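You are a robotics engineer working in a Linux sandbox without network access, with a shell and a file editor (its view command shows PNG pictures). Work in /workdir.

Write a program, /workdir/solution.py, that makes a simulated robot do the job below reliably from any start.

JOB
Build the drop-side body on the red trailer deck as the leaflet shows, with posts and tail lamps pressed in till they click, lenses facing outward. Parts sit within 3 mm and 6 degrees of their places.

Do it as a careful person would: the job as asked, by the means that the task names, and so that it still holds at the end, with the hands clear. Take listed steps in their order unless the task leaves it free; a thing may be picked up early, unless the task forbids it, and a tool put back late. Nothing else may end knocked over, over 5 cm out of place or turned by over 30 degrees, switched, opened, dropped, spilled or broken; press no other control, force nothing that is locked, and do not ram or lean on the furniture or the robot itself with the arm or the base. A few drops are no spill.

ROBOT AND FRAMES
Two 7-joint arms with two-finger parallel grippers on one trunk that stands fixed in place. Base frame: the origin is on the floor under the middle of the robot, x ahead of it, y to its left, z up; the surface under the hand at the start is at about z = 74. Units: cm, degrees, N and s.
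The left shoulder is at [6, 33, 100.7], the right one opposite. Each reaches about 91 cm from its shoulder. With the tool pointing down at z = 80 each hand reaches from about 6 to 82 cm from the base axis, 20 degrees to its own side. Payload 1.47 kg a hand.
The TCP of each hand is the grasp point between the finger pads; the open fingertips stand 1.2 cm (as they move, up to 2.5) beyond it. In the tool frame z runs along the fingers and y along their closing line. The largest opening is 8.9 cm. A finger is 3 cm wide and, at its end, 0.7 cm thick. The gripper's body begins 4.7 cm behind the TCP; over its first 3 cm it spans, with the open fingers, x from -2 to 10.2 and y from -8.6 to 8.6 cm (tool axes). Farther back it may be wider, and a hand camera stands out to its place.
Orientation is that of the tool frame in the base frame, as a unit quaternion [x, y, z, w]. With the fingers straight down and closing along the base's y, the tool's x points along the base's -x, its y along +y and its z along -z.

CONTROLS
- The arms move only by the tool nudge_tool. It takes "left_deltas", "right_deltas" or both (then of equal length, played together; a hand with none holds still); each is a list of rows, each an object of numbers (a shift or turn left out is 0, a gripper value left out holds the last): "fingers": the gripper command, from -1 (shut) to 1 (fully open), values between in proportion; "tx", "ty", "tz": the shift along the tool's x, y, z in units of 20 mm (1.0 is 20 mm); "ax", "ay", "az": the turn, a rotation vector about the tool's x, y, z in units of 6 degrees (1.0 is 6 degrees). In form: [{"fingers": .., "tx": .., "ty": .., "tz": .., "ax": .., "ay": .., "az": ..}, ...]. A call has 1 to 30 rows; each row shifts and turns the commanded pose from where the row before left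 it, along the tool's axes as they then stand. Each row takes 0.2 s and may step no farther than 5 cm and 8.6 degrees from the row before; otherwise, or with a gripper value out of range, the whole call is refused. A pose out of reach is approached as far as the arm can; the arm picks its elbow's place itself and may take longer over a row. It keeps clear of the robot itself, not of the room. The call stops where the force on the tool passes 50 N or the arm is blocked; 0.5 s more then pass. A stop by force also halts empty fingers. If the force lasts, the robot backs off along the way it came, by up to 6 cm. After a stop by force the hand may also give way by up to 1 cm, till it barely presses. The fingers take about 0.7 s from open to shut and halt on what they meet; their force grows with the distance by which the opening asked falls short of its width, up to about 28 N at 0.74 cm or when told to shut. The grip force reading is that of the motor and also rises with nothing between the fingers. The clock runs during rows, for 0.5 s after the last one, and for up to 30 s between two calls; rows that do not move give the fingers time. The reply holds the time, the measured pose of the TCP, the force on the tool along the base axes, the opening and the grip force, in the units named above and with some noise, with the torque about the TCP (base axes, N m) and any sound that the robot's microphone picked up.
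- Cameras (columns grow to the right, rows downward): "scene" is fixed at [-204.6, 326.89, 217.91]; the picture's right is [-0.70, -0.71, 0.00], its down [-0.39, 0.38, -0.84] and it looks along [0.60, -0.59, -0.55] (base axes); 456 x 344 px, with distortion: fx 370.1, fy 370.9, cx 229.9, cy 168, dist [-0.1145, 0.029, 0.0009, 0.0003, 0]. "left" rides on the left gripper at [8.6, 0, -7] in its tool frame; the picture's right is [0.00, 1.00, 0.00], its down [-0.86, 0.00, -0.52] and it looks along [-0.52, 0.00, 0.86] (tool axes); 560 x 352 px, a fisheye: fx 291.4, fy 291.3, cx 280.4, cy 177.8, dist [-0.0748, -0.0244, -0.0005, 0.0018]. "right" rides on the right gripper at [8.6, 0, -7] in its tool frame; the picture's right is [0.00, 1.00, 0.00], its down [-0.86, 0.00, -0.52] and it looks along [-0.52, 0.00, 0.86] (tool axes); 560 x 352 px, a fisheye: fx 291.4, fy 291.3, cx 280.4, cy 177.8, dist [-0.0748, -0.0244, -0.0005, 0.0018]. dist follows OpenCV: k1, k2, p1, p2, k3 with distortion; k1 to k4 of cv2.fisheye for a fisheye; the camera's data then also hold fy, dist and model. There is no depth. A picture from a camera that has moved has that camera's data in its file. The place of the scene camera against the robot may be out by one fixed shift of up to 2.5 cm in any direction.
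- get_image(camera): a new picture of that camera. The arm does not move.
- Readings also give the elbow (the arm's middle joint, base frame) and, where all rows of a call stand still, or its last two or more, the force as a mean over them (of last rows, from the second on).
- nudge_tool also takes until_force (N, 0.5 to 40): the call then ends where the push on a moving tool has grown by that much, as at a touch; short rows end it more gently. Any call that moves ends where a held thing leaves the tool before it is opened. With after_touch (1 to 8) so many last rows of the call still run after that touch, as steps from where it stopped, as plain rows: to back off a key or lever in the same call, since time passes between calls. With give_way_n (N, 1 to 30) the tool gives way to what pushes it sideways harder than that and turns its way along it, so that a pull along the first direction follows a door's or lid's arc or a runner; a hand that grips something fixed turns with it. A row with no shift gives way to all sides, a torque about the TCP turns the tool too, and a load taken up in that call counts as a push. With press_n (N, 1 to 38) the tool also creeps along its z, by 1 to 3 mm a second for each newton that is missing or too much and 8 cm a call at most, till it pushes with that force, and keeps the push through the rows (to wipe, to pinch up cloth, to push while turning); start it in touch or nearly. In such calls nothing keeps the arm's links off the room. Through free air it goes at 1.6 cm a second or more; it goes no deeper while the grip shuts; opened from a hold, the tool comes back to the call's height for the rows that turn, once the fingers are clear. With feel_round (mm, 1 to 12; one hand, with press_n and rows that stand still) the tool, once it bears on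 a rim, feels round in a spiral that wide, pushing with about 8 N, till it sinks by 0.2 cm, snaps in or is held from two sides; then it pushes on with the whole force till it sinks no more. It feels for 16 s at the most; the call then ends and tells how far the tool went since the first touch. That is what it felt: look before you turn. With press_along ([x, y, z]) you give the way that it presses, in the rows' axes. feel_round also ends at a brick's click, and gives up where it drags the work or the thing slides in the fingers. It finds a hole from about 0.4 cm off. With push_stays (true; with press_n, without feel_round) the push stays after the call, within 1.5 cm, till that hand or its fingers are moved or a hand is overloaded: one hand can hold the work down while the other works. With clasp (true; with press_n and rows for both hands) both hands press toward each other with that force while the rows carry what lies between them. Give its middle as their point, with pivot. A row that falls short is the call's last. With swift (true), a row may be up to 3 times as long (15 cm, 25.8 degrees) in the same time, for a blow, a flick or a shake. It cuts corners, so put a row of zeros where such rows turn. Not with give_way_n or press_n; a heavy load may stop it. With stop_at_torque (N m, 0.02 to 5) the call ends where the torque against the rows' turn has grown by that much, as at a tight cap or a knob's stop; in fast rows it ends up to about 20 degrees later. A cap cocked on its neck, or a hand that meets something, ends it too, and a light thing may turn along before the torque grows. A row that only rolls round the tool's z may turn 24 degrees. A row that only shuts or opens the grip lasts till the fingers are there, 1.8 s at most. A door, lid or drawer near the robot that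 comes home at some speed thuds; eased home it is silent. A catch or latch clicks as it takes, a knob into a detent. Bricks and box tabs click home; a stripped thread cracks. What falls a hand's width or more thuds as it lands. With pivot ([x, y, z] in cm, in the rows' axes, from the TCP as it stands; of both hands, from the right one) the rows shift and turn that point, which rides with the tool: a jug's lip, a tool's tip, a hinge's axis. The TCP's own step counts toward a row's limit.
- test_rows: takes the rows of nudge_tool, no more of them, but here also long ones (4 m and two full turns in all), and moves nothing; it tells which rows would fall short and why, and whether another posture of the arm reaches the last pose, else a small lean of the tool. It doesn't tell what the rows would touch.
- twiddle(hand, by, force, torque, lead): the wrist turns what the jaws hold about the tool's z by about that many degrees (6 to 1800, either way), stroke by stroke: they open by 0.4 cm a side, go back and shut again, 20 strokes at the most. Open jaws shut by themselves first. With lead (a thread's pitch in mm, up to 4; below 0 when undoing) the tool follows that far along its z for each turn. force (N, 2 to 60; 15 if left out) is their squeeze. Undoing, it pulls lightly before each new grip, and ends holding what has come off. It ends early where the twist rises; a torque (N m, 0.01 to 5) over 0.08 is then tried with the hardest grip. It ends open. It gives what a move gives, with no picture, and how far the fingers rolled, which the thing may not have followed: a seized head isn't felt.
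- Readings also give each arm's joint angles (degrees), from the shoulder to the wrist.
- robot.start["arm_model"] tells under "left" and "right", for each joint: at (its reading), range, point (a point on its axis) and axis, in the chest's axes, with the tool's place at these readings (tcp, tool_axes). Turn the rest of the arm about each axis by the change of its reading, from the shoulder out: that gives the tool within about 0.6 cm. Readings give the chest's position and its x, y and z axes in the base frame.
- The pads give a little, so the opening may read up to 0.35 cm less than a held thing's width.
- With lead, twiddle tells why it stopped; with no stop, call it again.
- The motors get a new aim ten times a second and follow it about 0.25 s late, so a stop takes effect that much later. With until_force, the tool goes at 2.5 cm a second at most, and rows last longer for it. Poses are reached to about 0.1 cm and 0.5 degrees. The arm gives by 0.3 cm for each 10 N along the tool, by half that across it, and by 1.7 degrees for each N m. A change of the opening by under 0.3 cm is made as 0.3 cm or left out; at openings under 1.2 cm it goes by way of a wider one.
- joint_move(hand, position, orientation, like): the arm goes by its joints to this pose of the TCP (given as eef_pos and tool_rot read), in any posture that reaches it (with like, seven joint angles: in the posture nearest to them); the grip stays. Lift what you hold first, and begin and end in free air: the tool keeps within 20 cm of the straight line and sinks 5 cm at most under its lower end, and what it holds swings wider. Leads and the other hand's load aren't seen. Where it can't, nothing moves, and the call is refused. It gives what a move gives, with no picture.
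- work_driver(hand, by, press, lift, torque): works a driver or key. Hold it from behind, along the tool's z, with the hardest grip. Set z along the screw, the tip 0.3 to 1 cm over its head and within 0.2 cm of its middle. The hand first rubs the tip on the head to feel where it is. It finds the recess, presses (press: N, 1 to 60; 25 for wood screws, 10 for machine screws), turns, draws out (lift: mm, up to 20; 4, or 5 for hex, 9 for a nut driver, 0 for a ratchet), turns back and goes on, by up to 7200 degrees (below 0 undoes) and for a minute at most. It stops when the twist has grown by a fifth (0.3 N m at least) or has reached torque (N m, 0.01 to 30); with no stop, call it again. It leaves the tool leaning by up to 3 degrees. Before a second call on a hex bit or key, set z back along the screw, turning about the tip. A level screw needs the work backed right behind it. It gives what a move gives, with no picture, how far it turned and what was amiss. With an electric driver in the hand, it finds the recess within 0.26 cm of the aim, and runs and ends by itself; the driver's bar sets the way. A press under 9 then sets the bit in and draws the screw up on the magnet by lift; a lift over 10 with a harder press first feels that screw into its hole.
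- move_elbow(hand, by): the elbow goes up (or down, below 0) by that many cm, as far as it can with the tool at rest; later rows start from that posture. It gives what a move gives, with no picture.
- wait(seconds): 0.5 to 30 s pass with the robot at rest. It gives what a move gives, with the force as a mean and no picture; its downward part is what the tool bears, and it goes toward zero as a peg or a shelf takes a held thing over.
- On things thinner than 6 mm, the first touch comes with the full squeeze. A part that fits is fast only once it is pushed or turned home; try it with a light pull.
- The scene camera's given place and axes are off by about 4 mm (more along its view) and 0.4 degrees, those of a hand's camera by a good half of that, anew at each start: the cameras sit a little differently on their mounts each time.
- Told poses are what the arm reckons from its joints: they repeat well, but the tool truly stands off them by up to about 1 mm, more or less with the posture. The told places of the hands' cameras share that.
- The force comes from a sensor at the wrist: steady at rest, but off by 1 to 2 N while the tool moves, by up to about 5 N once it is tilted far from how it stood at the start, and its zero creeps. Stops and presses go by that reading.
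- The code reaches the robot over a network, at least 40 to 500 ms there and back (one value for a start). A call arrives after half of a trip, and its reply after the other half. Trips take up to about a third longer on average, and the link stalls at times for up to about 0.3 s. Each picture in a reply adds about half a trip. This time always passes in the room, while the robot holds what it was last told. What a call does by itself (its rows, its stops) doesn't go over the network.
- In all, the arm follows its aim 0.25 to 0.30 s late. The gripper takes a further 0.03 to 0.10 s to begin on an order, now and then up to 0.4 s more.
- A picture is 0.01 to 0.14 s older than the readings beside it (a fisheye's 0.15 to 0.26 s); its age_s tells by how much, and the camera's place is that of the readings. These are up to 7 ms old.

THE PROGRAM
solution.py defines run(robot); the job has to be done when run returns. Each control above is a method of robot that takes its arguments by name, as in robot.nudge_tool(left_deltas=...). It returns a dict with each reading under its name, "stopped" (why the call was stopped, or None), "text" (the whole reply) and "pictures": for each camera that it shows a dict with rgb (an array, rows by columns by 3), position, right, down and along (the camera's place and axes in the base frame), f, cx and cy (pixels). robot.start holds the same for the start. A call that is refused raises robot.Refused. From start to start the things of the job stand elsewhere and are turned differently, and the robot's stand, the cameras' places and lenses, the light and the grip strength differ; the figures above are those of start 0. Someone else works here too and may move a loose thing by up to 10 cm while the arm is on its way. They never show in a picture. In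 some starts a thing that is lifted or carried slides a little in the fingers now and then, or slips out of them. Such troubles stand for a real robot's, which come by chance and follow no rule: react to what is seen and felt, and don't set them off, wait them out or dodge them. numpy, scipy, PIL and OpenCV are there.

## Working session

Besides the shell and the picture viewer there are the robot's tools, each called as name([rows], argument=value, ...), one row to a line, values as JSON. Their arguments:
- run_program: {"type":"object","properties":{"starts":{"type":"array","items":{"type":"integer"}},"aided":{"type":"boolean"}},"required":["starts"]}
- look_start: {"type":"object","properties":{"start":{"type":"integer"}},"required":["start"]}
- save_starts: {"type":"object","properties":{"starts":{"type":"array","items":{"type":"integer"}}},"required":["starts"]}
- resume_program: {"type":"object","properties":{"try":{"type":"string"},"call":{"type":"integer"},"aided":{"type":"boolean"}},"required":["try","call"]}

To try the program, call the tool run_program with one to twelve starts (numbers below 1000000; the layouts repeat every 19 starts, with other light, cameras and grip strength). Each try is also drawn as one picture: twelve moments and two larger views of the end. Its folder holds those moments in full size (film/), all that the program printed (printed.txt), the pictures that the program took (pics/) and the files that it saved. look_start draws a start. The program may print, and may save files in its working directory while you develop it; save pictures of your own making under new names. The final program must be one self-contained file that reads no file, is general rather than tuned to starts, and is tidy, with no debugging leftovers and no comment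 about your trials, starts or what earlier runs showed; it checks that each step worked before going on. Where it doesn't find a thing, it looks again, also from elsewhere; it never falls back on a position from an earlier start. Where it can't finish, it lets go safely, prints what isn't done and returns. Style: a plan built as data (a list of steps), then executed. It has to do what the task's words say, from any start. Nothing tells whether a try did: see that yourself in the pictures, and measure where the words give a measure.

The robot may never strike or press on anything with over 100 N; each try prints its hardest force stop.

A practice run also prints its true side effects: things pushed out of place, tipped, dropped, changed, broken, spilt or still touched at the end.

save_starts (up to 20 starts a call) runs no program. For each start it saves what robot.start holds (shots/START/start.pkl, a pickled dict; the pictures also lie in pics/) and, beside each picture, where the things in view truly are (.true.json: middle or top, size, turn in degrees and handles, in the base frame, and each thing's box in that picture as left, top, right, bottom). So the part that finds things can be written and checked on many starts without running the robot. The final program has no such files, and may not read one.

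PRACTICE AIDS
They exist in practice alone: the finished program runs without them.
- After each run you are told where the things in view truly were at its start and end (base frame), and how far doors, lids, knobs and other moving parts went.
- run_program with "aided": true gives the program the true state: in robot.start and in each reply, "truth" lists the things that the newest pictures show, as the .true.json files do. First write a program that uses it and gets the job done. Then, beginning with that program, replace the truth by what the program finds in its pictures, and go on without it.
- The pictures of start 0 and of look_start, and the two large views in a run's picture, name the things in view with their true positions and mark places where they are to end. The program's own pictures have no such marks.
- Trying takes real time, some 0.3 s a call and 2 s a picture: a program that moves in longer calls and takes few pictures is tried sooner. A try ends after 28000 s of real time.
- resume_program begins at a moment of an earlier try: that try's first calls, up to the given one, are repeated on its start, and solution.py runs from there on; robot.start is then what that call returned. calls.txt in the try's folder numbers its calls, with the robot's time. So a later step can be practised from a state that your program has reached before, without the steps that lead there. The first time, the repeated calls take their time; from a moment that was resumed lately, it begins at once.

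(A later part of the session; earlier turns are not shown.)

```bash
cd /workdir; cat src/70_builder.py
```

```text
# ---------------------------------------------------------------- building

CLICK_FORCES = (26, 34)
STUCK_FORCE = 9  # less than it takes to lift a corner of the deck
ATTEMPTS = 12


class Builder:
    """Carries out the moves of the parts, and checks each."""

    def __init__(self, robot):
        left, right = arms = [Arm(robot, hand) for hand in HANDS]
        left.partner, right.partner = right, left
        self.bench = Bench(arms)
        self.pilot = Pilot(self.bench)
        self.scout = Scout(self.bench, self.pilot)
        self.dragged = np.zeros(3)  # how far the comb has been pulled from its place
        self.mishap = False         # whether a thing has strayed since the trailer was last looked over

    # ---- holding and letting go

    def grasp(self, thing, move):
        """Brings the open hand to its grip and shuts it."""
        arm, grip = move.arm, move.grip
        if arm.partner.load is None:
            self.pilot.park(arm.partner)
        if abs(arm.opening - grip.opening) > 0.2:
            arm.set_fingers(grip.opening)
        self.pilot.travel(arm, hover(thing.T @ grip.tool))
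        self.scout.confirm_part(arm.look(), thing)
        tool = thing.T @ grip.tool
        arrived = arm.slide(threshold(tool), tool, pace=1.0, until_force=7) or distance(arm.T, tool) < 0.25
        if arrived:
            arm.set_fingers(0)
        if not (arrived and grip.closes_at(arm.opening)):
            self.withdraw(arm, grip.opening)
            raise Trouble("the fingers missed the %s" % thing.kind.name)

    @staticmethod
    def withdraw(arm, opening):
        """Opens the fingers so far and backs the hand away."""
        arm.load = arm.grip = None
        arm.set_fingers(opening)
        arm.slide(threshold(arm.aim), hover(arm.aim), pace=1.5)

    @staticmethod
    def lift(arm, height):
        """Raises the hand with its load; False if that is stuck."""
        return arm.slide(moved(arm.aim, height * UP), pace=1.0, until_force=STUCK_FORCE)

    def release(self, arm, parent):
        arm.load.put(arm.load.T, parent)
        self.withdraw(arm, arm.grip.opening)

    @staticmethod
    def adopt(move):
        """Of the symmetric ways to describe how the part is held, takes the one that this move has."""
        arm, part = move.arm, move.arm.load
        part.local, arm.grip = part.kind.twin_near(part.local, inverse(move.grip.tool)), move.grip

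    # ---- the moves

    def take(self, part, move):
        """Takes the part from where it lies or from the other hand."""
        arm, giver = move.arm, part.parent
        if part.kind is POLE and giver not in (move.arm.partner, self.bench.deck):
            self.scout.misfit(self.scout.side_view(arm, part), part)
        self.grasp(part, move)
        part.socket, part.seat = (giver, part.local) if isinstance(giver, Thing) else None, None
        off = six_of(inverse(arm.T) @ part.T @ move.grip.tool) * (1, 0, 1, 0, 1, 0)
        part.put(arm.T @ twist(off) @ inverse(move.grip.tool), arm)
        arm.load, arm.grip, arm.took_at = part, move.grip, arm.T
        if isinstance(giver, Arm):
            self.withdraw(giver, giver.grip.opening)
            self.pilot.park(giver)
        elif not self.lift(arm, part.kind.entry + 1.8 if giver is self.bench.deck else 3.0):
            self.release(arm, giver)
            raise Trouble("the %s is stuck" % part.kind.name)

    def offer(self, part, move):
        """Holds the part out to the other hand."""
        arm = part.parent
        self.pilot.park(arm.partner)
        self.pilot.travel(arm, move.place @ move.grip.tool)
        self.scout.confirm_load(arm.look(), arm)

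    def rest(self, part, move):
        """Lays the part down gently."""
        arm = move.arm
        self.adopt(move)
        self.pilot.park(arm.partner)
        self.pilot.travel(arm, moved(move.place @ inverse(part.local), 2.5 * UP))
        self.scout.confirm_load(arm.look(), arm)
        goal = move.place @ inverse(part.local)
        arm.slide(moved(goal, 1.5 * UP), moved(goal, -0.5 * UP), pace=0.25, until_force=2.5)
        self.release(arm, None)
        part.put(moved(move.place, -0.04 * UP), None)

    def drag(self, holder, move):
        """Slides a holder over the table."""
        arm, by = move.arm, move.place[:3, 3] - holder.T[:3, 3]
        self.grasp(holder, move)
        start, body = arm.aim, self.bench.shape_of(holder).body.at(holder.T)
        leaning = [thing for thing in self.bench.things if thing.kind.entry and thing.parent is None
                   and thing.kind.shape.body.at(thing.T).touches(body, 0.6)]
        arm.slide(moved(start, drag_corner(by)), moved(start, by), pace=0.5, until_force=12)
        gone = (arm.T - start)[:3, 3] * (1, 1, 0)
        holder.put(moved(holder.T, gone), None)
        self.dragged += gone
        self.withdraw(arm, move.grip.opening)
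        for part in leaning:
            part.lose()
        if leaning:
            raise Trouble("the %s had to be pulled from under a part" % holder.kind.name)
        if np.linalg.norm(gone) < 0.5 * np.linalg.norm(by):
            raise Trouble("the %s does not budge" % holder.kind.name)

    def sweep(self, part, move):
        """Pulls the part along with the shut fingers pressed on it; it then has to be looked for."""
        arm, tool = move.arm, part.T @ move.grip.tool
        self.pilot.park(arm.partner)
        arm.set_fingers(0)
        self.pilot.travel(arm, hover(tool))
        if not arm.slide(threshold(tool), moved(tool, 0.5 * UP), moved(tool, -1.5 * UP), pace=0.4, until_force=2.5):
            arm.slide(moved(arm.aim, (move.place - part.T)[:3, 3]), pace=0.3, press_n=4, press_along=arm.downward)
        arm.slide(moved(arm.aim, 3 * UP), hover(moved(arm.aim, 2 * UP)), pace=1.5)
        part.put(move.place, None)
        part.lose()
        raise Trouble("the %s had to be pulled into the open" % part.kind.name)

    def seat(self, part, move):
        """Lines the part up with its seat by the camera, lowers it in, presses it home if it clicks, and lets go."""
        arm, deck, entry = move.arm, self.bench.deck, part.kind.entry
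        self.adopt(move)
        self.pilot.park(arm.partner)
        for attempt in range(3):
            self.pilot.travel(arm, moved(deck.T @ move.seat @ inverse(part.local), (entry + 1.8) * UP))
            view = arm.look()
            self.scout.confirm(view, deck, (deck.T @ move.seat)[:3, 3])
            loosely_known = part.kind is POLE or (part.kind.is_long and part.socket is None)
            self.scout.confirm_load(view, arm, in_doubt=attempt > 0 or loosely_known)
            goal, part.socket = deck.T @ move.seat @ inverse(part.local), (deck, move.seat)
            sag = max(0.0, (goal - deck.T @ move.seat @ move.grip.tool)[2, 3]) if part.kind.clicks else 0.0
            if self.insert(arm, goal, part.kind, sag) or not self.lift(arm, goal[2, 3] + entry + 1.8 - arm.aim[2, 3]):
                break
        else:
            raise Trouble("the %s does not go in" % part.kind.name)
        if part.kind.clicks:
            self.press(arm, CLICK_FORCES)
        self.release(arm, deck)
        part.local = move.seat
        if part.kind.clicks and not arm.clicked:
            self.scout.misfit(arm.look(), part)
            self.press_from_above(arm, part)
            part.local = move.seat
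        self.check_seat(part, move)

    @staticmethod
    def insert(arm, goal, kind, sag):
        """Lowers the part into its socket, feeling for it if it lands on the rim; True if it got low enough.

        The part seems to have sunk in the fingers by sag; that counts only once the socket has been felt.
        """
        def height():
            return arm.T[2, 3] - goal[2, 3]

        enough = min(0.9, 0.6 * kind.entry + 0.1 * kind.clicks)
        arm.slide(moved(goal, (kind.entry + 1.3) * UP), pace=1.0)
        arm.clicked, landed = False, np.inf
        while landed - height() > 0.3:
            arm.slide(moved(arm.aim, (goal[2, 3] - 0.6 - arm.aim[2, 3]) * UP), pace=0.3, until_force=5)
            landed = height()
            if landed + sag > enough:
                arm.slide(still=4, press_n=8, feel_round=4, press_along=arm.downward)
            if np.linalg.norm((arm.T - goal)[:2, 3]) > (1.0 if kind.clicks else 0.55):
                break
            if height() + (0 if "sank" in str(arm.stopped) else sag) <= enough:
                return True
        return False

    @staticmethod
    def press(arm, forces):
        """Pushes down, harder each time, till a click is heard."""
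        for force in forces:
            if not arm.clicked:
                arm.slide(moved(arm.aim, -4.0 * UP), pace=0.15, until_force=force)

    def press_from_above(self, arm, part):
        """Pushes a part home with the shut fingers."""
        top = carry(part.T, part.kind.shape.face_points)[:, 2].max()
        tool = moved(arm.aim, np.r_[part.T[:2, 3], top + 1.5] - carry(arm.aim, (0, 0, fingertip(0))))
        arm.set_fingers(0)
        self.pilot.travel(arm, tool)
        arm.slide(moved(tool, -2.0 * UP), pace=0.3, until_force=5)
        self.press(arm, CLICK_FORCES)
        arm.slide(tool, hover(tool), pace=1.5)

    def check_seat(self, part, move):
        """Counts the part as fitted if it has clicked, or if the camera shows it in its place."""
        arm = move.arm
        if not (part.kind.clicks and arm.clicked):
            view = self.scout.side_view(arm, part) if part.kind is POLE else arm.look()
            if np.divide(self.scout.misfit(view, part), part.kind.slack).max() > 1 + 0.15 * part.refits:
                part.refits += 1
                raise Trouble("the %s does not sit right" % part.kind.name)
        part.local = part.seat = move.seat

    # ---- working through the plan

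    def open_seats(self, step):
        return [seat for seat in step.seats if not any(thing.seat is seat for thing in self.bench.things)]

    def next_moves(self, step, shunned):
        """The part of this step that is to be moved next, and its moves."""
        bench, seats = self.bench, self.open_seats(step)
        held = [arm.load for arm in bench.arms if arm.load is not None]
        parts = held or sorted((thing for thing in bench.things if thing.kind is step.kind and thing.seat is None),
                               key=lambda part: part.T[0, 3])
        loose = [part for part in parts if part.parent is None]
        plans = itertools.chain(((part, plan_moves(bench, part, seats, shunned)) for part in parts),
                                ((part, plan_set_down(bench, part.parent)) for part in held),
                                ((part, plan_clearing(bench, part) or plan_sweep(bench, part)) for part in loose))
        for part, moves in plans:
            if moves:
                return part, moves
        raise Impasse("no hand can bring a %s to its place" % step.kind.name)

    def persist(self, work, attempts=ATTEMPTS):
        """Does a piece of work, beginning anew after each trouble."""
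        for _ in range(attempts):
            try:
                for thing in self.bench.things:
                    if thing.lost:
                        self.mishap = True
                        self.scout.find_again(thing)
                return work()
            except Trouble as trouble:
                reason = str(trouble)
                print("Trying again:", reason)
        raise Impasse(reason)

    def fit_part(self, step, shunned):
        """Fits one more part of the step."""
        wanting = len(self.open_seats(step))
        while len(self.open_seats(step)) >= wanting:
            part, moves = self.next_moves(step, shunned)
            for move in moves:
                shunned.append(move.grip)
                getattr(self, move.act)(self.bench.comb if move.act == "drag" else part, move)
                shunned.pop()

    def return_comb(self):
        """Pushes the comb back to about where it stood."""
        def left_over(by):
            return np.linalg.norm(self.dragged + by)

        shifts = [np.array([x, y, 0.0]) for x in range(15) for y in range(-14, 15)]
        while left_over(0) > 2.5:
            helpful = sorted((by for by in shifts if left_over(by) < left_over(0) - 1), key=left_over)
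            move = next(drags(self.bench, self.bench.comb, helpful), None)
            if move is None:
                return
            self.drag(self.bench.comb, move)

    def carry_out(self, step):
        """Fits the parts of a step.  After a mishap and at the end, it also puts back what has come loose."""
        for _ in range(len(step.seats) + ATTEMPTS):
            unfinished = [due for due in PLAN[:PLAN.index(step) + 1] if self.open_seats(due)]
            if not unfinished:
                break
            self.persist(partial(self.fit_part, unfinished[0], []))
            if self.mishap or step is PLAN[-1]:
                self.mishap = False
                self.persist(self.scout.inspect)
        else:
            raise Impasse("parts keep coming loose")
        if not any(thing.parent is self.bench.comb for thing in self.bench.things):
            with suppress(Impasse):
                self.persist(self.return_comb, 3)

    def stand_back(self):
        """Lays down whatever a hand still holds, and takes both hands away."""
        for arm in self.bench.arms:
            if_possible = suppress(Trouble, arm.robot.Refused)
            with if_possible:
                for move in plan_set_down(self.bench, arm) if arm.load is not None else []:
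                    self.rest(arm.load, move)
            with if_possible:
                if arm.load is not None:
                    arm.slide(moved(arm.aim, (TABLE_Z - arm.aim[2, 3]) * UP), pace=0.5, until_force=3)
                    self.release(arm, None)
            with if_possible:
                self.pilot.park(arm)


def run(robot):
    builder = Builder(robot)
    try:
        builder.scout.survey(robot.start["pictures"])
        for step in PLAN:
            builder.carry_out(step)
    except Exception as reason:  # whatever ends the work, the hands still let go safely
        print("Stopped: %s." % reason)
    builder.stand_back()
    for step in PLAN:
        if builder.open_seats(step):
            print("Not done: %d x %s." % (len(builder.open_seats(step)), step.kind.name))
```

```bash
cd /workdir; cat src/40_arms.py; cat src/25_kinds.py
```

```text
# ---------------------------------------------------------------- the arms

WRIST = 24.7  # how far the wrist's middle lies behind the TCP


class Trouble(Exception):
    """A move did not go as planned; planning anew may help."""


class Impasse(Exception):
    """The job cannot be finished."""


class Kinematics:
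    """The joints of one arm.  Every method works on many postures at once."""

    def __init__(self, start, hand):
        model = start["arm_model"][hand]
        chest = pose(start["chest position"], np.array(start["chest axes"]).T)
        self.rest, self.limits = np.array(model["at"]), np.array(model["range"])
        self.points, self.axes = carry(chest, model["point"]), unit(np.array(model["axis"]) @ chest[:3, :3].T)
        self.tool = chest @ pose(model["tcp"], Rotation.from_matrix(np.array(model["tool_axes"]).T).as_matrix())
        self.shoulder = self.points[0]

    def forward(self, joints):
        """The tool's poses, and the points and axes of the joints."""
        count = len(joints)
        R, t = np.tile(np.eye(3), (count, 1, 1)), np.zeros((count, 3))
        points, axes = np.empty((count, 7, 3)), np.empty((count, 7, 3))
        for i, angle in enumerate(np.radians(joints - self.rest).T):
            points[:, i], axes[:, i] = R @ self.points[i] + t, R @ self.axes[i]
            K = np.cross(np.eye(3), self.axes[i])
            R = R @ (np.eye(3) + np.sin(angle)[:, None, None] * K + (1 - np.cos(angle))[:, None, None] * (K @ K))
            t = points[:, i] - R @ self.points[i]
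        tools = np.tile(np.eye(4), (count, 1, 1))
        tools[:, :3, :3], tools[:, :3, 3] = R @ self.tool[:3, :3], R @ self.tool[:3, 3] + t
        return tools, points, axes

    def slack(self, tools):
        """How much farther the arm could stretch at these poses."""
        way = tools[..., :3, 2]
        wrist = tools[..., :3, 3] - WRIST * way - self.shoulder
        along = (wrist * way).sum(axis=-1)
        across = np.sqrt(np.maximum((wrist * wrist).sum(axis=-1) - along ** 2, 0))
        return 64.8 - np.hypot(along, across - 7.6)

    def solve(self, tools):
        """Elbow-up postures for these poses, and the strain of each: infinite where there is none."""
        tools = np.asarray(tools).reshape(-1, 4, 4)
        joints, strain = np.zeros((len(tools), 7)), np.full(len(tools), np.inf)
        slack = self.slack(tools)
        some = slack > 0.5
        goal, free = tools[some], [0, 1, 3, 4, 5, 6]
        wrist = goal[:, :3, 3] - WRIST * goal[:, :3, 2] - self.shoulder
        q = np.tile([0.0, 15, 0, 90, 0, 70, 0], (len(goal), 1))
        q[:, 0] = np.degrees(np.arctan2(wrist[:, 1], wrist[:, 0])) * self.axes[0, 2]
        now, _, axes = self.forward(q)
        between_x = np.swapaxes(now[:, :3, :3], 1, 2) @ goal[:, :3, :3]
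        roll = np.arctan2(between_x[:, 1, 0] - between_x[:, 0, 1], between_x[:, 0, 0] + between_x[:, 1, 1])
        q[:, 6] = np.degrees(roll) * np.sign(self.axes[6] @ self.tool[:3, 2])
        busy = np.ones(len(goal), bool)
        for _ in range(30):
            if not busy.any():
                break
            now, points, axes = self.forward(q[busy])
            twisted = Rotation.from_matrix(goal[busy, :3, :3] @ np.swapaxes(now[:, :3, :3], 1, 2)).as_rotvec()
            error = np.c_[goal[busy, :3, 3] - now[:, :3, 3], 30 * twisted]
            J = np.concatenate([np.cross(axes, now[:, None, :3, 3] - points), 30 * axes], axis=2)[:, free]
            step = np.degrees(np.linalg.solve(J @ np.swapaxes(J, 1, 2) + np.eye(6), J @ error[..., None])[..., 0])
            step *= np.minimum(1, 25 / (np.abs(step).max(axis=1, keepdims=True) + 1e-9))
            q[np.ix_(busy, free)] += step
            q[:, 3] = np.clip(q[:, 3], 24, 175)
            busy[busy] = np.linalg.norm(error, axis=1) > 0.05
        q[:, [0, 4, 6]] = (q[:, [0, 4, 6]] + 180) % 360 - 180
        margin = np.minimum(q - self.limits[:, 0], self.limits[:, 1] - q).min(axis=1)
        cost = (np.maximum(0, 3 - slack[some]) * 6 + np.maximum(0, 30 - margin) * 0.6
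                + np.maximum(0, 35 - q[:, 5]) * 0.6 + np.maximum(0, 12 - q[:, 5]) * 3)
        joints[some], strain[some] = q, np.where(~busy & (margin > 8) & (q[:, 5] > 1), cost, np.inf)
        return joints, strain


class Arm:
    """One arm: its latest readings, the pose that it was last told, its camera and what it holds."""

    def __init__(self, robot, hand):
        self.robot, self.hand = robot, hand
        self.kinematics = Kinematics(robot.start, hand)
        self.side = np.sign(self.kinematics.shoulder[1])
        self.berth = shift(27, 40 * self.side, 108) @ turn(z=180) @ DOWN  # where it waits while the other works
        self.partner = self.load = self.grip = self.stopped = None
        self.clicked = False
        self.read(robot.start)
        self.aim = self.took_at = self.T
        picture = robot.start["pictures"][hand]
        self.told_mount = self.mount = inverse(self.T) @ camera_pose(picture)
        self.balance = white_balance(picture["rgb"])

    def read(self, reply):
        rotation = Rotation.from_quat(reply[self.hand + "_tool_rot"]).as_matrix()
        self.T = pose(reply[self.hand + "_eef_pos"], rotation)
        self.joints = np.array(reply[self.hand + "_joint angles"], float)
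        self.opening = float(reply[self.hand + "_width"])

    def _call(self, control, **arguments):
        """Runs a control, notes its readings and any click, and checks that both hands still have their loads."""
        reply = control(**arguments)
        self.read(reply)
        self.partner.read(reply)
        self.stopped = reply.get("stopped")
        self.clicked |= any(sound in str(reply.get("heard")) for sound in ("snap", "click"))
        for arm in (self, self.partner):
            if arm.load is not None and arm.opening < arm.grip.width and not arm.grip.closes_at(arm.opening):
                part, arm.load, arm.grip, self.aim = arm.load, None, None, self.T
                part.lose()
                raise Trouble("the %s slipped out of the fingers" % part.kind.name)

    @property
    def body(self):
        """The room that the hand and its load need, in the tool's frame."""
        hand = hand_body(round(self.opening, 1))
        return hand if self.load is None else Body.join([hand, self.load.kind.shape.body.at(self.load.local)])

    @property
    def solids(self):
        return Solids.of(finger_pieces(self.opening) + housing_pieces()).at(self.T)

    @property
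    def downward(self):
        """The way down in the tool's axes."""
        return [float(x) for x in -self.T[2, :3]]

    def look(self):
        picture = self.robot.get_image(camera=self.hand)["pictures"][self.hand]
        self.T = camera_pose(picture) @ inverse(self.told_mount)
        return View(self.hand, picture, self.T, self.mount, self.balance, self.opening)

    def _play(self, rows, **options):
        self._call(self.robot.nudge_tool, **{self.hand + "_deltas": rows}, **options)

    def slide(self, *targets, pace=4.0, still=0, **options):
        """Moves the tool in straight lines through the targets, at so many cm a row; False if it was stopped."""
        rows, passed = [], [self.aim]
        for target in targets:
            count = max(1, int(np.ceil(max(distance(self.aim, target) / pace, angle_between(self.aim, target) / 8))))
            way = [between(self.aim, target, i / count) for i in range(count + 1)]
            rows += [dict(zip(("tx", "ty", "tz", "ax", "ay", "az"),
                              map(float, six_of(inverse(a) @ b) / (2, 2, 2, 6, 6, 6)))) for a, b in zip(way, way[1:])]
            self.aim = target
            passed += way[1:]
        rows += [{"tz": 0.0} for _ in range(still)]
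        for first in range(0, len(rows), 30):
            self._play(rows[first:first + 30], **options)
            if self.stopped and "row's line" in self.stopped and targets:
                line = [between(a, b, share) for a, b in zip(passed, passed[1:]) for share in np.linspace(0, 1, 21)]
                self.aim = min(line, key=lambda T: distance(T, self.T))
            elif self.stopped or "press_n" in options:
                self.aim = self.T
            if self.stopped:
                return False
        if distance(self.aim, self.T) > 0.25 or angle_between(self.aim, self.T) > 1.0:
            self.aim = self.T
        return True

    def set_fingers(self, opening):
        self._play([{"fingers": float(np.clip(2 * opening / WIDE_OPEN - 1, -1, 1))}])
        if self.stopped:
            self.aim = self.T

    def swing(self, target, posture, splits=2):
        """Goes to a pose by the joints, in shorter legs if that is refused; False if it did not get there."""
        try:
            self._call(self.robot.joint_move, hand=self.hand, position=target[:3, 3].tolist(),
                       orientation=Rotation.from_matrix(target[:3, :3]).as_quat().tolist(), like=posture.tolist())
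        except self.robot.Refused:
            halfway = (self.joints + posture) / 2
            legs = ((self.kinematics.forward(halfway[None])[0][0], halfway), (target, posture))
            return splits > 0 and all(self.swing(*leg, splits - 1) for leg in legs)
        arrived = not self.stopped and distance(self.T, target) < 1.0
        self.aim = target if arrived else self.T
        return arrived


# ---------------------------------------------------------------- the kinds of things, and how to hold them

FEW_LEANS = (0, -20, 20)
LEANS = (0, -15, 15, -30, 30, -45, 45)
STEEP_LEANS = LEANS + (-60, 60)


@dataclass(eq=False)
class Grip:
    """One way to hold a part."""
    tool: np.ndarray   # the pose of the TCP in the part's frame
    width: float
    cost: float = 0.0
    play: float = 1.6  # how much wider the fingers stand as they come and go
    hold: int = -1     # grips that differ only by a symmetry of the part share this number

    @property
    def opening(self):
        return min(WIDE_OPEN, self.width + self.play)

    def closes_at(self, opening):
        """Whether shut fingers with this reading can have the part between them."""
        return max(self.width - 0.38, 0.2) < opening < self.width + 0.4

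    @cached_property
    def body(self):
        return hand_body(self.opening, self.width).at(self.tool)


def pinches(frame, width, depth, leans=LEANS, cost=0.0, play=Grip.play):
    """Grips that close along the y axis of a frame and reach down its z axis, so far past its origin."""
    grips = []
    for lean in leans:
        tip = turn(y=lean) @ shift(-HALF_FINGER * np.clip(lean / 30, -1, 1))
        lowest = tip[2, 3] - HALF_FINGER * abs(tip[2, 0])
        tool = frame @ shift(z=-depth - lowest) @ tip @ DOWN @ shift(z=-fingertip(width))
        grips += [Grip(tool @ side, width, cost + (lean / 18) ** 2, play) for side in BOTH_SIDES]
    return grips


def even_turns(count):
    return [turn(z=360 * i / count) for i in range(count)]


@dataclass(eq=False)
class Kind:
    """What things of one kind look like and how they are handled."""
    name: str
    shape: Shape
    colours: tuple      # the colours that give it away
    rests: tuple = ()   # how it can lie on a flat top: its turn, and the yaw after which that looks the same
    twins: tuple = (np.eye(4),)  # the turns that leave it as it is
    holds: tuple = ()   # its grips, apart from those that its twins add
    entry: float = 0.0  # how far it sinks from the first touch of its socket to its seat
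    clicks: bool = False
    load: tuple = ()    # the parts that it holds at first, with their poses
    slack: tuple = (0.45, 5.0)  # how far it may seem to be off its seat, in cm and degrees
    marks: tuple = ()   # the heights of dark lines on its faces that tell its top from its foot

    @property
    def is_long(self):
        """Whether the hand that holds it sees it only edge on."""
        return self.shape.radius > 5

    @cached_property
    def grips(self):
        """All its holds and their twins, apart from those in which the palm would meet it."""
        grips = {}
        for number, hold in enumerate(self.holds):
            behind_fingers = hold.body.solids.subset(slice(6, None))
            if not behind_fingers.meet(self.shape.body.points, 0.0):
                for tool in (twin @ hold.tool for twin in self.twins):
                    grips.setdefault(tuple(np.round(tool, 2).ravel() + 0.0), replace(hold, tool=tool, hold=number))
        return list(grips.values())

    def pinch(self, grip):
        """The frame in the middle of what the pads touch, about which the part can swing."""
        points = carry(inverse(grip.tool), self.shape.face_points)
        beyond = np.maximum(np.abs(points[:, 0]) - HALF_FINGER, points[:, 2] - fingertip(grip.width))
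        gaps = np.maximum(beyond, 0) + np.abs(np.abs(points[:, 1]) - grip.width / 2)
        return grip.tool @ pose(points[gaps < gaps.min() + 0.2].mean(axis=0) * (1, 0, 1))

    def twin_near(self, T, other):
        """Of the poses in which the thing looks as it does at T, the one that is turned least from another."""
        return min((T @ twin for twin in self.twins), key=lambda T: angle_between(T, other))

    def lying(self, height):
        """Its poses at rest on a top of this height, over the origin, each with its period of yaw."""
        return [(shift(z=height - carry(T, self.shape.face_points)[:, 2].min())
                 @ pose(-carry(T, self.shape.centre) * (1, 1, 0)) @ T, period) for T, period in self.rests]


def lamp_kind():
    """A lying lamp is taken low by its ends, which leaves their upper half to the other hand."""
    front, back = shift(0.5) @ turn(y=90), shift(-0.5) @ turn(y=-90)
    holds = (pinches(shift(z=1.6), 3.4, 0.7, (0, -15, 15, -30, 30))
             + pinches(shift(z=-0.87) @ front, 3.4, 0.83, (0,), cost=1)
             + pinches(shift(z=-0.87) @ back, 3.4, 1.03, (0,), cost=1)
             + pinches(shift(z=0.8) @ front, 3.4, 0.83, STEEP_LEANS, play=1.2)
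             + pinches(shift(z=0.2) @ front, 3.4, 0.83, (45, 52), cost=4)
             + pinches(shift(z=1.4) @ front, 3.4, 0.83, (-45, -52), cost=4)
             + pinches(shift(z=0.3) @ front @ turn(z=90), 2.64, 0.83, STEEP_LEANS, cost=3, play=1.2)
             + pinches(shift(z=0.8) @ back, 3.4, 1.03)
             + pinches(turn(x=180), 3.4, 0.62, (0, -30, 30), cost=2))
    rests = ((turn(y=-90), 360), (turn(y=90), 360), (turn(x=180), 360))
    return Kind("tail lamp", lamp_shape(), (RED, AMBER, BLACK), rests, holds=holds, entry=1.02, clicks=True)


def toolbox_kind():
    lid, end = shift(z=3.05), shift(0, 2.75, 1.5) @ turn(x=-90)
    holds = (pinches(lid @ turn(z=90), 2.8, 1.7) + pinches(lid, 5.6, 1.7, cost=1)
             + pinches(shift(1.39, 0, -0.45) @ turn(y=90), 5.5, 2.0, (0,), cost=2)
             + pinches(shift(1.39, 0, 1.5) @ turn(y=90), 5.5, 2.0, FEW_LEANS, cost=3)
             + pinches(turn(x=180), 5.5, 1.2, cost=3) + pinches(turn(x=180) @ turn(z=90), 2.7, 1.2, cost=3)
             + pinches(end @ turn(z=90), 2.8, 1.5, cost=3))
    rests = ((np.eye(4), 180), (turn(y=90), 360), (turn(x=180), 180), (turn(x=90), 360))
    return Kind("toolbox", toolbox_shape(), (GREEN,), rests, BOTH_SIDES, holds, POCKET_DEPTH)


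def extinguisher_kind():
    holds = (pinches(shift(z=3.4), 1.35, 1.9, STEEP_LEANS)
             + pinches(shift(0.65, 0, -0.3) @ turn(y=90), 1.35, 1.12, (0, 20), cost=2)
             + pinches(shift(0.65, 0, 1.7) @ turn(y=90), 1.35, 1.12, cost=2))
    rests = ((np.eye(4), 1), (turn(y=90), 360))
    return Kind("fire extinguisher", extinguisher_shape(), (RED,), rests, even_turns(12), holds, POCKET_DEPTH)


def post_kind():
    holds = pinches(shift(z=POST_HEIGHT), 1.6, 2.45) + pinches(turn(x=180), 1.6, 1.5, FEW_LEANS, cost=3)
    for z, leans in ((0.9, (0, 20)), (2.6, LEANS), (4.4, (0, -20))):
        holds += pinches(shift(0.8, 0, z) @ turn(y=90), 1.6, 1.35, leans, cost=2)
    return Kind("post", post_shape(), (RED,), ((turn(y=90), 360),), even_turns(4), holds, 1.3, clicks=True)


def panel_kind(name, colour, marks, height=4.6, thickness=0.6, **looks):
    holds = pinches(shift(7.55, 0, 2.3) @ turn(y=90), thickness, 2.6, cost=4)
    for x, cost in ((0, 0), (2.5, 1), (4.5, 2.5)):
        holds += pinches(shift(x, 0, height), thickness, 1.9, STEEP_LEANS, cost)
    for x in (0, 4.5):
        holds += pinches(shift(x) @ turn(y=180), thickness, 1.9, cost=4)
    for x in (0, -3.8, 3.8) + ((-2.0, 2.0) if "crest" in looks else (-6.0, 6.0)):
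        holds += pinches(shift(x, 0.3, height / 2) @ turn(x=-90), height, 0.47, FEW_LEANS, 3 + abs(x) / 2, play=1.2)
    rests = ((turn(x=90), 360),)
    return Kind(name, panel_shape(colour, **looks), (colour,), rests, BOTH_SIDES, holds, POST_HEIGHT,
                slack=(0.16, 3.0), marks=marks)


def bow_kind():
    holds = pinches(shift(z=CRADLE_HEIGHT), 1.0, 1.1) + pinches(shift(4.0, 0, 6.63), 1.0, 1.1, cost=2)
    for x, z, slope in ((2.6, 6.52, 3), (4.4, 6.3, 8), (6.4, 5.85, 23), (8.0, 3.0, 90)):
        for side in (1, -1):
            station = shift(side * x, 0, z) @ turn(y=side * slope)
            holds += pinches(station @ shift(y=0.5) @ turn(x=-90), 0.55, 0.85, FEW_LEANS, cost=2 + x / 3)
        if slope > 10:
            holds += pinches(station @ shift(z=0.27), 1.0, 1.1, (0, -30, 30), cost=30)
    holds += pinches(shift(3.0, 0, 6.25) @ turn(y=180), 1.0, 1.1, (0, -30, 30), cost=5)
    return Kind("roof bow", bow_shape(), (STEEL,), ((turn(x=90), 360),), BOTH_SIDES, holds, 1.1, slack=(0.3, 2.5))


def pole_kind():
    holds = []
    for x, cost in ((3.2, 0), (6.0, 1), (12.8, 6), (15.2, 9)):
        holds += pinches(shift(x), 0.8, 0.9, (0, -20, 20, -40, 40, 60), cost)
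        holds += pinches(shift(x), 0.8, 0.35, (0,), cost + 4)
    twins = [side @ turn(x=roll) for side in BOTH_SIDES for roll in range(0, 360, 20)]
    return Kind("ridge pole", pole_shape(), (STEEL,), ((np.eye(4), 180),), twins, holds, 1.1, slack=(0.16, 3.0))


def holder_kind(name, shape, colours, period, load=(), holds=()):
    return Kind(name, shape, colours, ((np.eye(4), period),), holds=holds, load=load)


LAMP, TOOLBOX, EXTINGUISHER = lamp_kind(), toolbox_kind(), extinguisher_kind()
POST, BOW, POLE = post_kind(), bow_kind(), pole_kind()
SIDE_PANEL = panel_kind("side panel", GREY, (1.02, 2.04, 3.06))
TAILGATE = panel_kind("tailgate", YELLOW, (0.75,), stripes=True)
HEADBOARD = panel_kind("headboard", BLUE, (), 6.8, 0.46, crest=True)

DECK = holder_kind("deck", deck_shape(), (RED, GREY), 360)
LEDGES = Shape.of(ledge_pieces(), 0.2)
POST_BLOCK = holder_kind("post block", board_shape(7.05, 4.4, 2.0), (RED,), 180,
                         [(POST, shift(x, y, 2.0)) for x in (-4.7, 0, 4.7) for y in (-2.35, 2.35)])
COMB = holder_kind("panel comb", comb_shape(), (GREY, YELLOW, BLUE), 360,
                   [(kind, shift(0, 3.3 * (slot - 2.5), 0.8))
                    for slot, kind in enumerate([SIDE_PANEL] * 4 + [TAILGATE, HEADBOARD])],
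                   [grip for x in (-5.8, 5.8) for y in (-8.25, -4.95, 8.25)
                    for grip in pinches(shift(x, y, 2.2), 1.5, 0.8, (0, -15, 15), play=0.9)])
BOW_RACK = holder_kind("bow rack", board_shape(9.15, 5.4, 1.0), (STEEL,), 180,
                       [(BOW, shift(0, y, 1.0)) for y in (-4, 0, 4)])
POLE_REST = holder_kind("pole rest", pole_rest_shape(), (STEEL, BROWN), 180, [(POLE, shift(z=3.4))])
LAMP_BLOCK = holder_kind("lamp block", lamp_block_shape(), (BROWN,), 180)
LEAFLET = holder_kind("leaflet", leaflet_shape(), (WHITE,), 360)


# ---------------------------------------------------------------- the plan, in the leaflet's order

@dataclass(eq=False)
class Step:
    """Parts of one kind that go to these seats on the deck, in any order."""
    kind: Kind
    seats: list


PLAN = [
    Step(LAMP, [shift(x, y) for x, y in LAMP_SLOTS]),
    Step(EXTINGUISHER, [shift(-19.97, 4.53, -POCKET_DEPTH)]),
    Step(TOOLBOX, [shift(-19.95, -2.4, -POCKET_DEPTH)]),
    Step(POST, [shift(x, y) for x, y in POST_HOLES]),
    Step(SIDE_PANEL, [shift(x, y) for x in (-8, 8) for y in (-8, 8)]),
    Step(TAILGATE, [shift(16) @ turn(z=90)]),
    Step(HEADBOARD, [shift(-16) @ turn(z=90)]),
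    Step(BOW, [shift(x, 0, POST_HEIGHT) @ turn(z=90) for x in (-16, 0, 16)]),
    Step(POLE, [shift(z=POST_HEIGHT + CRADLE_HEIGHT + 0.45)]),
]
```

```bash
cd /workdir; cat dev/trace.py | head -150; grep -n -i "force" runs/037_start74/log.txt | head -40
```

```text
import pickle, time, traceback, os
np.set_printoptions(precision=2,suppress=True,linewidth=190)
LOG=open('log.txt','w',buffering=1); T0=time.time(); COUNT={'call':0,'pic':0}; CTX={}
def log(*a): print(*a,file=LOG)
def f2(v): return '['+' '.join('%.2f'%x for x in v)+']'
def wrap(cls,name,before=None,after=None):
    raw=cls.__dict__[name] if isinstance(cls,type) else globals()[name]; old=raw.__func__ if isinstance(raw,staticmethod) else raw
    def new(*a,**k):
        c=before(*a,**k) if before else None
        r=old(*a,**k)
        if after: after(r,c,*a,**k)
        return r
    if isinstance(cls,type): setattr(cls,name,staticmethod(new) if isinstance(raw,staticmethod) else new)
    else: globals()[name]=new
def _call(self,control,**arguments):
    COUNT['call']+=1
    try: reply=control(**arguments)
    except self.robot.Refused as e: log('   REFUSED',self.hand,str(e)[:200]); raise
    CTX['reply']=reply
    try: _oldcall(self,lambda **k:reply)
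    except Trouble: state(self,'DROP',self.T); raise
_oldcall=Arm._call; Arm._call=_call
def brief(t): return (t or '').replace('the force on the tool changed by as much as was asked; the commanded pose now lies on the row\'s line, as far along as the tool got','UF').replace(' hand)',')').replace('the commanded pose','cp')[:230]
def state(a,tag,goal):
    r=CTX.get('reply',{}); log('   #%d t%.0f'%(COUNT['call'],r.get('clock',0)),a.hand[0],tag,f2(a.T[:3,3]),'e',f2(a.T[:3,3]-goal[:3,3]),'%.1f'%angle_between(a.T,goal),'F',np.round(np.array(r.get(a.hand+'_wrist_force',[0,0,0])),0),'w%.2f'%a.opening,brief(a.stopped),r.get('heard') or '')
wrap(Arm,'slide',lambda a,*t,**k:a.aim,lambda r,c,a,*t,**k:state(a,'slide'+''.join(' %s%s'%(n[0],v) for n,v in k.items() if n in('until_force','press_n')),t[-1] if t else c))
wrap(Arm,'swing',None,lambda r,c,a,t,*x:state(a,'swing' if r else 'SWINGFAIL',t))
wrap(Arm,'set_fingers',None,lambda r,c,a,o:state(a,'fing%.1f'%o,a.aim))
def _look(r,c,a):
    COUNT['call']+=1; COUNT['pic']+=1; r.name='%03d'%COUNT['pic']; d=dict(r.__dict__); d['image']=r.image.astype(np.float16); b=CTX.get('bench')
    if b: d['things']=[(t.kind.name,t.T,type(t.parent).__name__) for t in b.things if not t.lost]; d['truth']=CTX.get('truth'); d['grip']=a.grip and a.grip.tool; d['partner']=(a.partner.T,a.partner.opening)
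    pickle.dump(d,open('v_%s.pkl'%r.name,'wb')); log('   #%d look'%COUNT['call'],a.hand[0],r.name)
wrap(Arm,'look',None,_look)
class Spy:
    def __init__(s,r): s.r=r
    def __getattr__(s,k): return getattr(s.r,k)
    def get_image(s,**k):
        r=s.r.get_image(**k); CTX['truth']=r.get('truth'); return r
wrap(Scout,'refit',None,lambda f,c,s,view,thing,freedom,pivot,*a,**k:None if k or len(a)>1 else log('  fit',thing.kind.name,f2(six_of(inverse(thing.T@pivot)@f.T@pivot)),'%.2f %.0f'%(f.support,f.amount)))
wrap(None,'search',None,lambda f,c,cm,shape,rests,colours,*a,**k:log('  search',' '.join('%.2f'%x.merit for x in f[:3]),np.round(carry(f[0].T,shape.centre),1)) if f and not a else None)
wrap(Scout,'refit_load',lambda s,v,a,*x:a.load.T@a.grip.tool,lambda r,c,s,v,a,*x:log('  fit load',f2(six_of(inverse(c)@a.load.T@a.grip.tool)),'0.00 0'))
_sos=Scout.sightings_on_seat
def _sos2(s,part,views):
    for v,f in _sos(s,part,views):
        log('  inspect',part.kind.name,'%.2f %.0f'%(f.support,f.amount),f2(six_of(inverse(part.T)@f.T))); yield v,f
Scout.sightings_on_seat=_sos2
wrap(Scout,'inspect',lambda s:log('INSPECT'))
wrap(Builder,'lift',None,lambda r,c,*a:r or log('  STUCK'))
wrap(Scout,'misfit',None,lambda r,c,*a:log('  misfit %.2f %.1f'%r))
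wrap(Scout,'find_again',lambda s,t:log('  FIND AGAIN',t.kind.name))
def _snap(tag):
    b=CTX['bench']; idx={id(t):i for i,t in enumerate(b.things)}
    pickle.dump(dict(things=[(t.kind.name,t.local,t.parent.hand if isinstance(t.parent,Arm) else idx.get(id(t.parent)),None if t.seat is None else [(i,j) for i,st in enumerate(PLAN) for j,s in enumerate(st.seats) if s is t.seat][0]) for t in b.things],clutter=b.clutter,voxels=CTX['builder'].scout.clutter.__dict__,
        arms=[(a.mount,a.aim,a.balance,None if a.grip is None else a.load.kind.grips.index(a.grip),a.told_mount) for a in b.arms],start=CTX['start'],dragged=CTX['builder'].dragged,extra=[(t.lost,t.socket and (idx[id(t.socket[0])],t.socket[1])) for t in b.things]),open('s_%04d.pkl'%COUNT['call'],'wb'))
for _n in('take','offer','rest','drag','sweep','seat'):
    wrap(Builder,_n,(lambda n:lambda s,p,m:log('%s %s %s lean %.0f at %s real %.0f'%(n.upper(),p.kind.name,m.arm.hand,np.degrees(np.arccos(np.clip(-(m.place@m.grip.tool)[2,2],-1,1))),f2(m.place[:3,3]),time.time()-T0)))(_n))
wrap(Builder,'next_moves',lambda s,*a:(_snap(''),log('== resume at',COUNT['call'])))
wrap(Scout,'find_again',lambda s,*a:(_snap(''),log('== resume at',COUNT['call'])))
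wrap(Builder,'insert',None,lambda r,c,arm,goal,*a:log('  inserted',r,f2(arm.T[:3,3]-goal[:3,3])))
_oldinit=Trouble.__init__
def _tinit(self,*a): log('  TROUBLE',*a); _oldinit(self,*a)
Trouble.__init__=_tinit
def _init(r,c,s,robot):
    CTX['bench']=s.bench; CTX['builder']=s
wrap(Builder,'__init__',None,_init)
KINDS={k.name:k for k in (DECK,COMB,POST_BLOCK,BOW_RACK,POLE_REST,LEAFLET,TOOLBOX,LAMP,EXTINGUISHER,LAMP_BLOCK,POST,BOW,POLE,SIDE_PANEL,TAILGATE,HEADBOARD)}
_run=run
def _loud(f):
    def g(*a,**k):
        try: return f(*a,**k)
        except (Trouble,Impasse): raise
        except Exception: log(traceback.format_exc()); print(traceback.format_exc()[-600:]); raise
    return g
Builder.carry_out=_loud(Builder.carry_out)
def run(robot):
    if 'arm_model' in robot.start and robot.start['clock']<0.01:
        CTX['start']={k:({h:{q:(x[::64,::64] if q=='rgb' else x) for q,x in p.items()} for h,p in v.items()} if k=='pictures' else v) for k,v in robot.start.items()}
    else:
        d=pickle.load(open(open('/workdir/dev/resume.txt').read().strip(),'rb')); CTX['start']=d['start']; now=robot.start; real=robot
        class Rb:
            start=d['start']
            def __getattr__(s,k): return getattr(real,k)
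        robot=Rb()
        def restore(self,views):
            b=self.bench; b.clutter=d['clutter']; self.clutter=Clutter.__new__(Clutter); self.clutter.__dict__.update(d['voxels']); b.things=[Thing(KINDS[n],l) for n,l,_,_ in d['things']]; b.deck=b.things[0]; CTX['builder'].dragged=d['dragged']
            for t,(_,_,p,seat) in zip(b.things,d['things']):
                t.parent=None if p is None else b.arms[HANDS.index(p)] if isinstance(p,str) else b.things[p]; t.seat=None if seat is None else PLAN[seat[0]].seats[seat[1]]
                if isinstance(p,str): t.parent.load=t
            for t,(lost,so) in zip(b.things,d['extra']): t.lost=lost; t.socket=so and (b.things[so[0]],so[1])
            for a,(m,aim,bal,g,tm) in zip(b.arms,d['arms']):
                a.read(now); a.mount,a.aim,a.balance,a.told_mount=m,aim,bal,tm; a.grip=None if g is None else a.load.kind.grips[g]
            COUNT['call']=int(open('/workdir/dev/resume.txt').read().strip()[-8:-4])
        Scout.survey=restore
    try: _run(Spy(robot))
    except Exception: log(traceback.format_exc()); print(traceback.format_exc()[-600:])
    import resource; log('END real %.0f cpu %.0f mem %d'%(time.time()-T0,time.process_time(),resource.getrusage(resource.RUSAGE_SELF).ru_maxrss/1024))

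if os.path.exists('/workdir/dev/drop.txt'):
    import random
    DROP=eval(open('/workdir/dev/drop.txt').read()); RND=random.Random()
    def _let_fall(arm,why):
        log('FORCED DROP',arm.load.kind.name,why,f2(arm.load.centre)); arm.load.fallen=getattr(arm.load,'fallen',0)+1
        arm._play([{'fingers':float(min(1,2*(arm.opening+1.0)/WIDE_OPEN-1))},{'tz':0.}]); part=arm.load; arm.load=arm.grip=None; part.lose(); raise Trouble('forced drop')
    _swing=Arm.swing
    def swing(arm,target,q,*x):
        part=arm.load
        if part is not None and not getattr(part,'fallen',0) and RND.random()<DROP.get(part.kind.name,0):
            s=RND.random()*1.15-.15; h=arm.joints+s*(q-arm.joints)
            if s>0: _swing(arm,arm.kinematics.forward(h[None])[0][0],h)
            _let_fall(arm,'swing %.2f'%s)
        return _swing(arm,target,q,*x)
    Arm.swing=swing
    _take=Builder.take
    def take(s,part,move):
        _take(s,part,move)
        if not getattr(part,'fallen',0) and part.socket and RND.random()<DROP.get(part.kind.name,0)*.3: _let_fall(move.arm,'lift')
    Builder.take=take
    _carry=Builder.carry_out
    def carry_out(s,step):
        while True:
            try: return _carry(s,step)
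            except Impasse as e:
                log('GIVE UP',e); s.stand_back()
                loose=[t for t in s.bench.things if t.kind is step.kind and t.seat is None]; t=max(loose,key=lambda t:(t.lost,t.parent is None))
                if t.lost: t.put(shift(0,300,0),None)
                t.seat=s.open_seats(step)[0]
                for o in s.bench.things: o.lost=False
    Builder.carry_out=carry_out
def _found(r,c,s,t):
    s.pilot; tr=[x for x in CTX.get('truth') or [] if t.kind.name.split()[-1] in x['name']]
    x=min(tr,key=lambda x:np.linalg.norm(x['centre']-t.centre)) if tr else None
    log('  FOUND',f2(t.centre),'up',f2(t.T[2,:3]),type(t.parent).__name__,'truth',x and (f2(x['centre']-t.centre),x['tilt']))
wrap(Scout,'find_again',None,_found)
if os.path.exists('/workdir/dev/limit.txt'):
    LEFT=[int(open('/workdir/dev/limit.txt').read())]
    def _count(r,c,*a):
        LEFT[0]-=1
        if LEFT[0]<=0: raise Impasse('dev limit')
    wrap(Builder,'fit_part',None,_count)
def _tru(t):
    tr=[x for x in CTX.get('truth') or [] if t.kind.name.split()[-1] in x['name']]
    x=min(tr,key=lambda x:np.linalg.norm(x['centre']-t.centre)) if tr else None
    return '' if x is None else 'truth-belief %s'%f2((x['centre']-t.centre)@t.T[:3,:3])
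wrap(Scout,'confirm_from_side',lambda s,a:(a.load,a.load.T,a.load.centre),lambda r,c,s,a:log('  SIDE',f2((c[0].centre-c[2])@c[1][:3,:3]),'%.1f'%angle_between(c[1],c[0].T),_tru(c[0])))

if os.path.exists('/workdir/dev/knock.txt'):
    import random
    KNOCK=eval(open('/workdir/dev/knock.txt').read())
264:   #183 t420 r slide u26 [61.95 -16.53 82.49] e [0.42 0.08 2.23] 0.8 F [-0.  0.  1.] w1.60 stopped in row 23 (right): the force on the tool passed its limit at 50 N (the readings are from after the stop); cp is now the measured one snap
```

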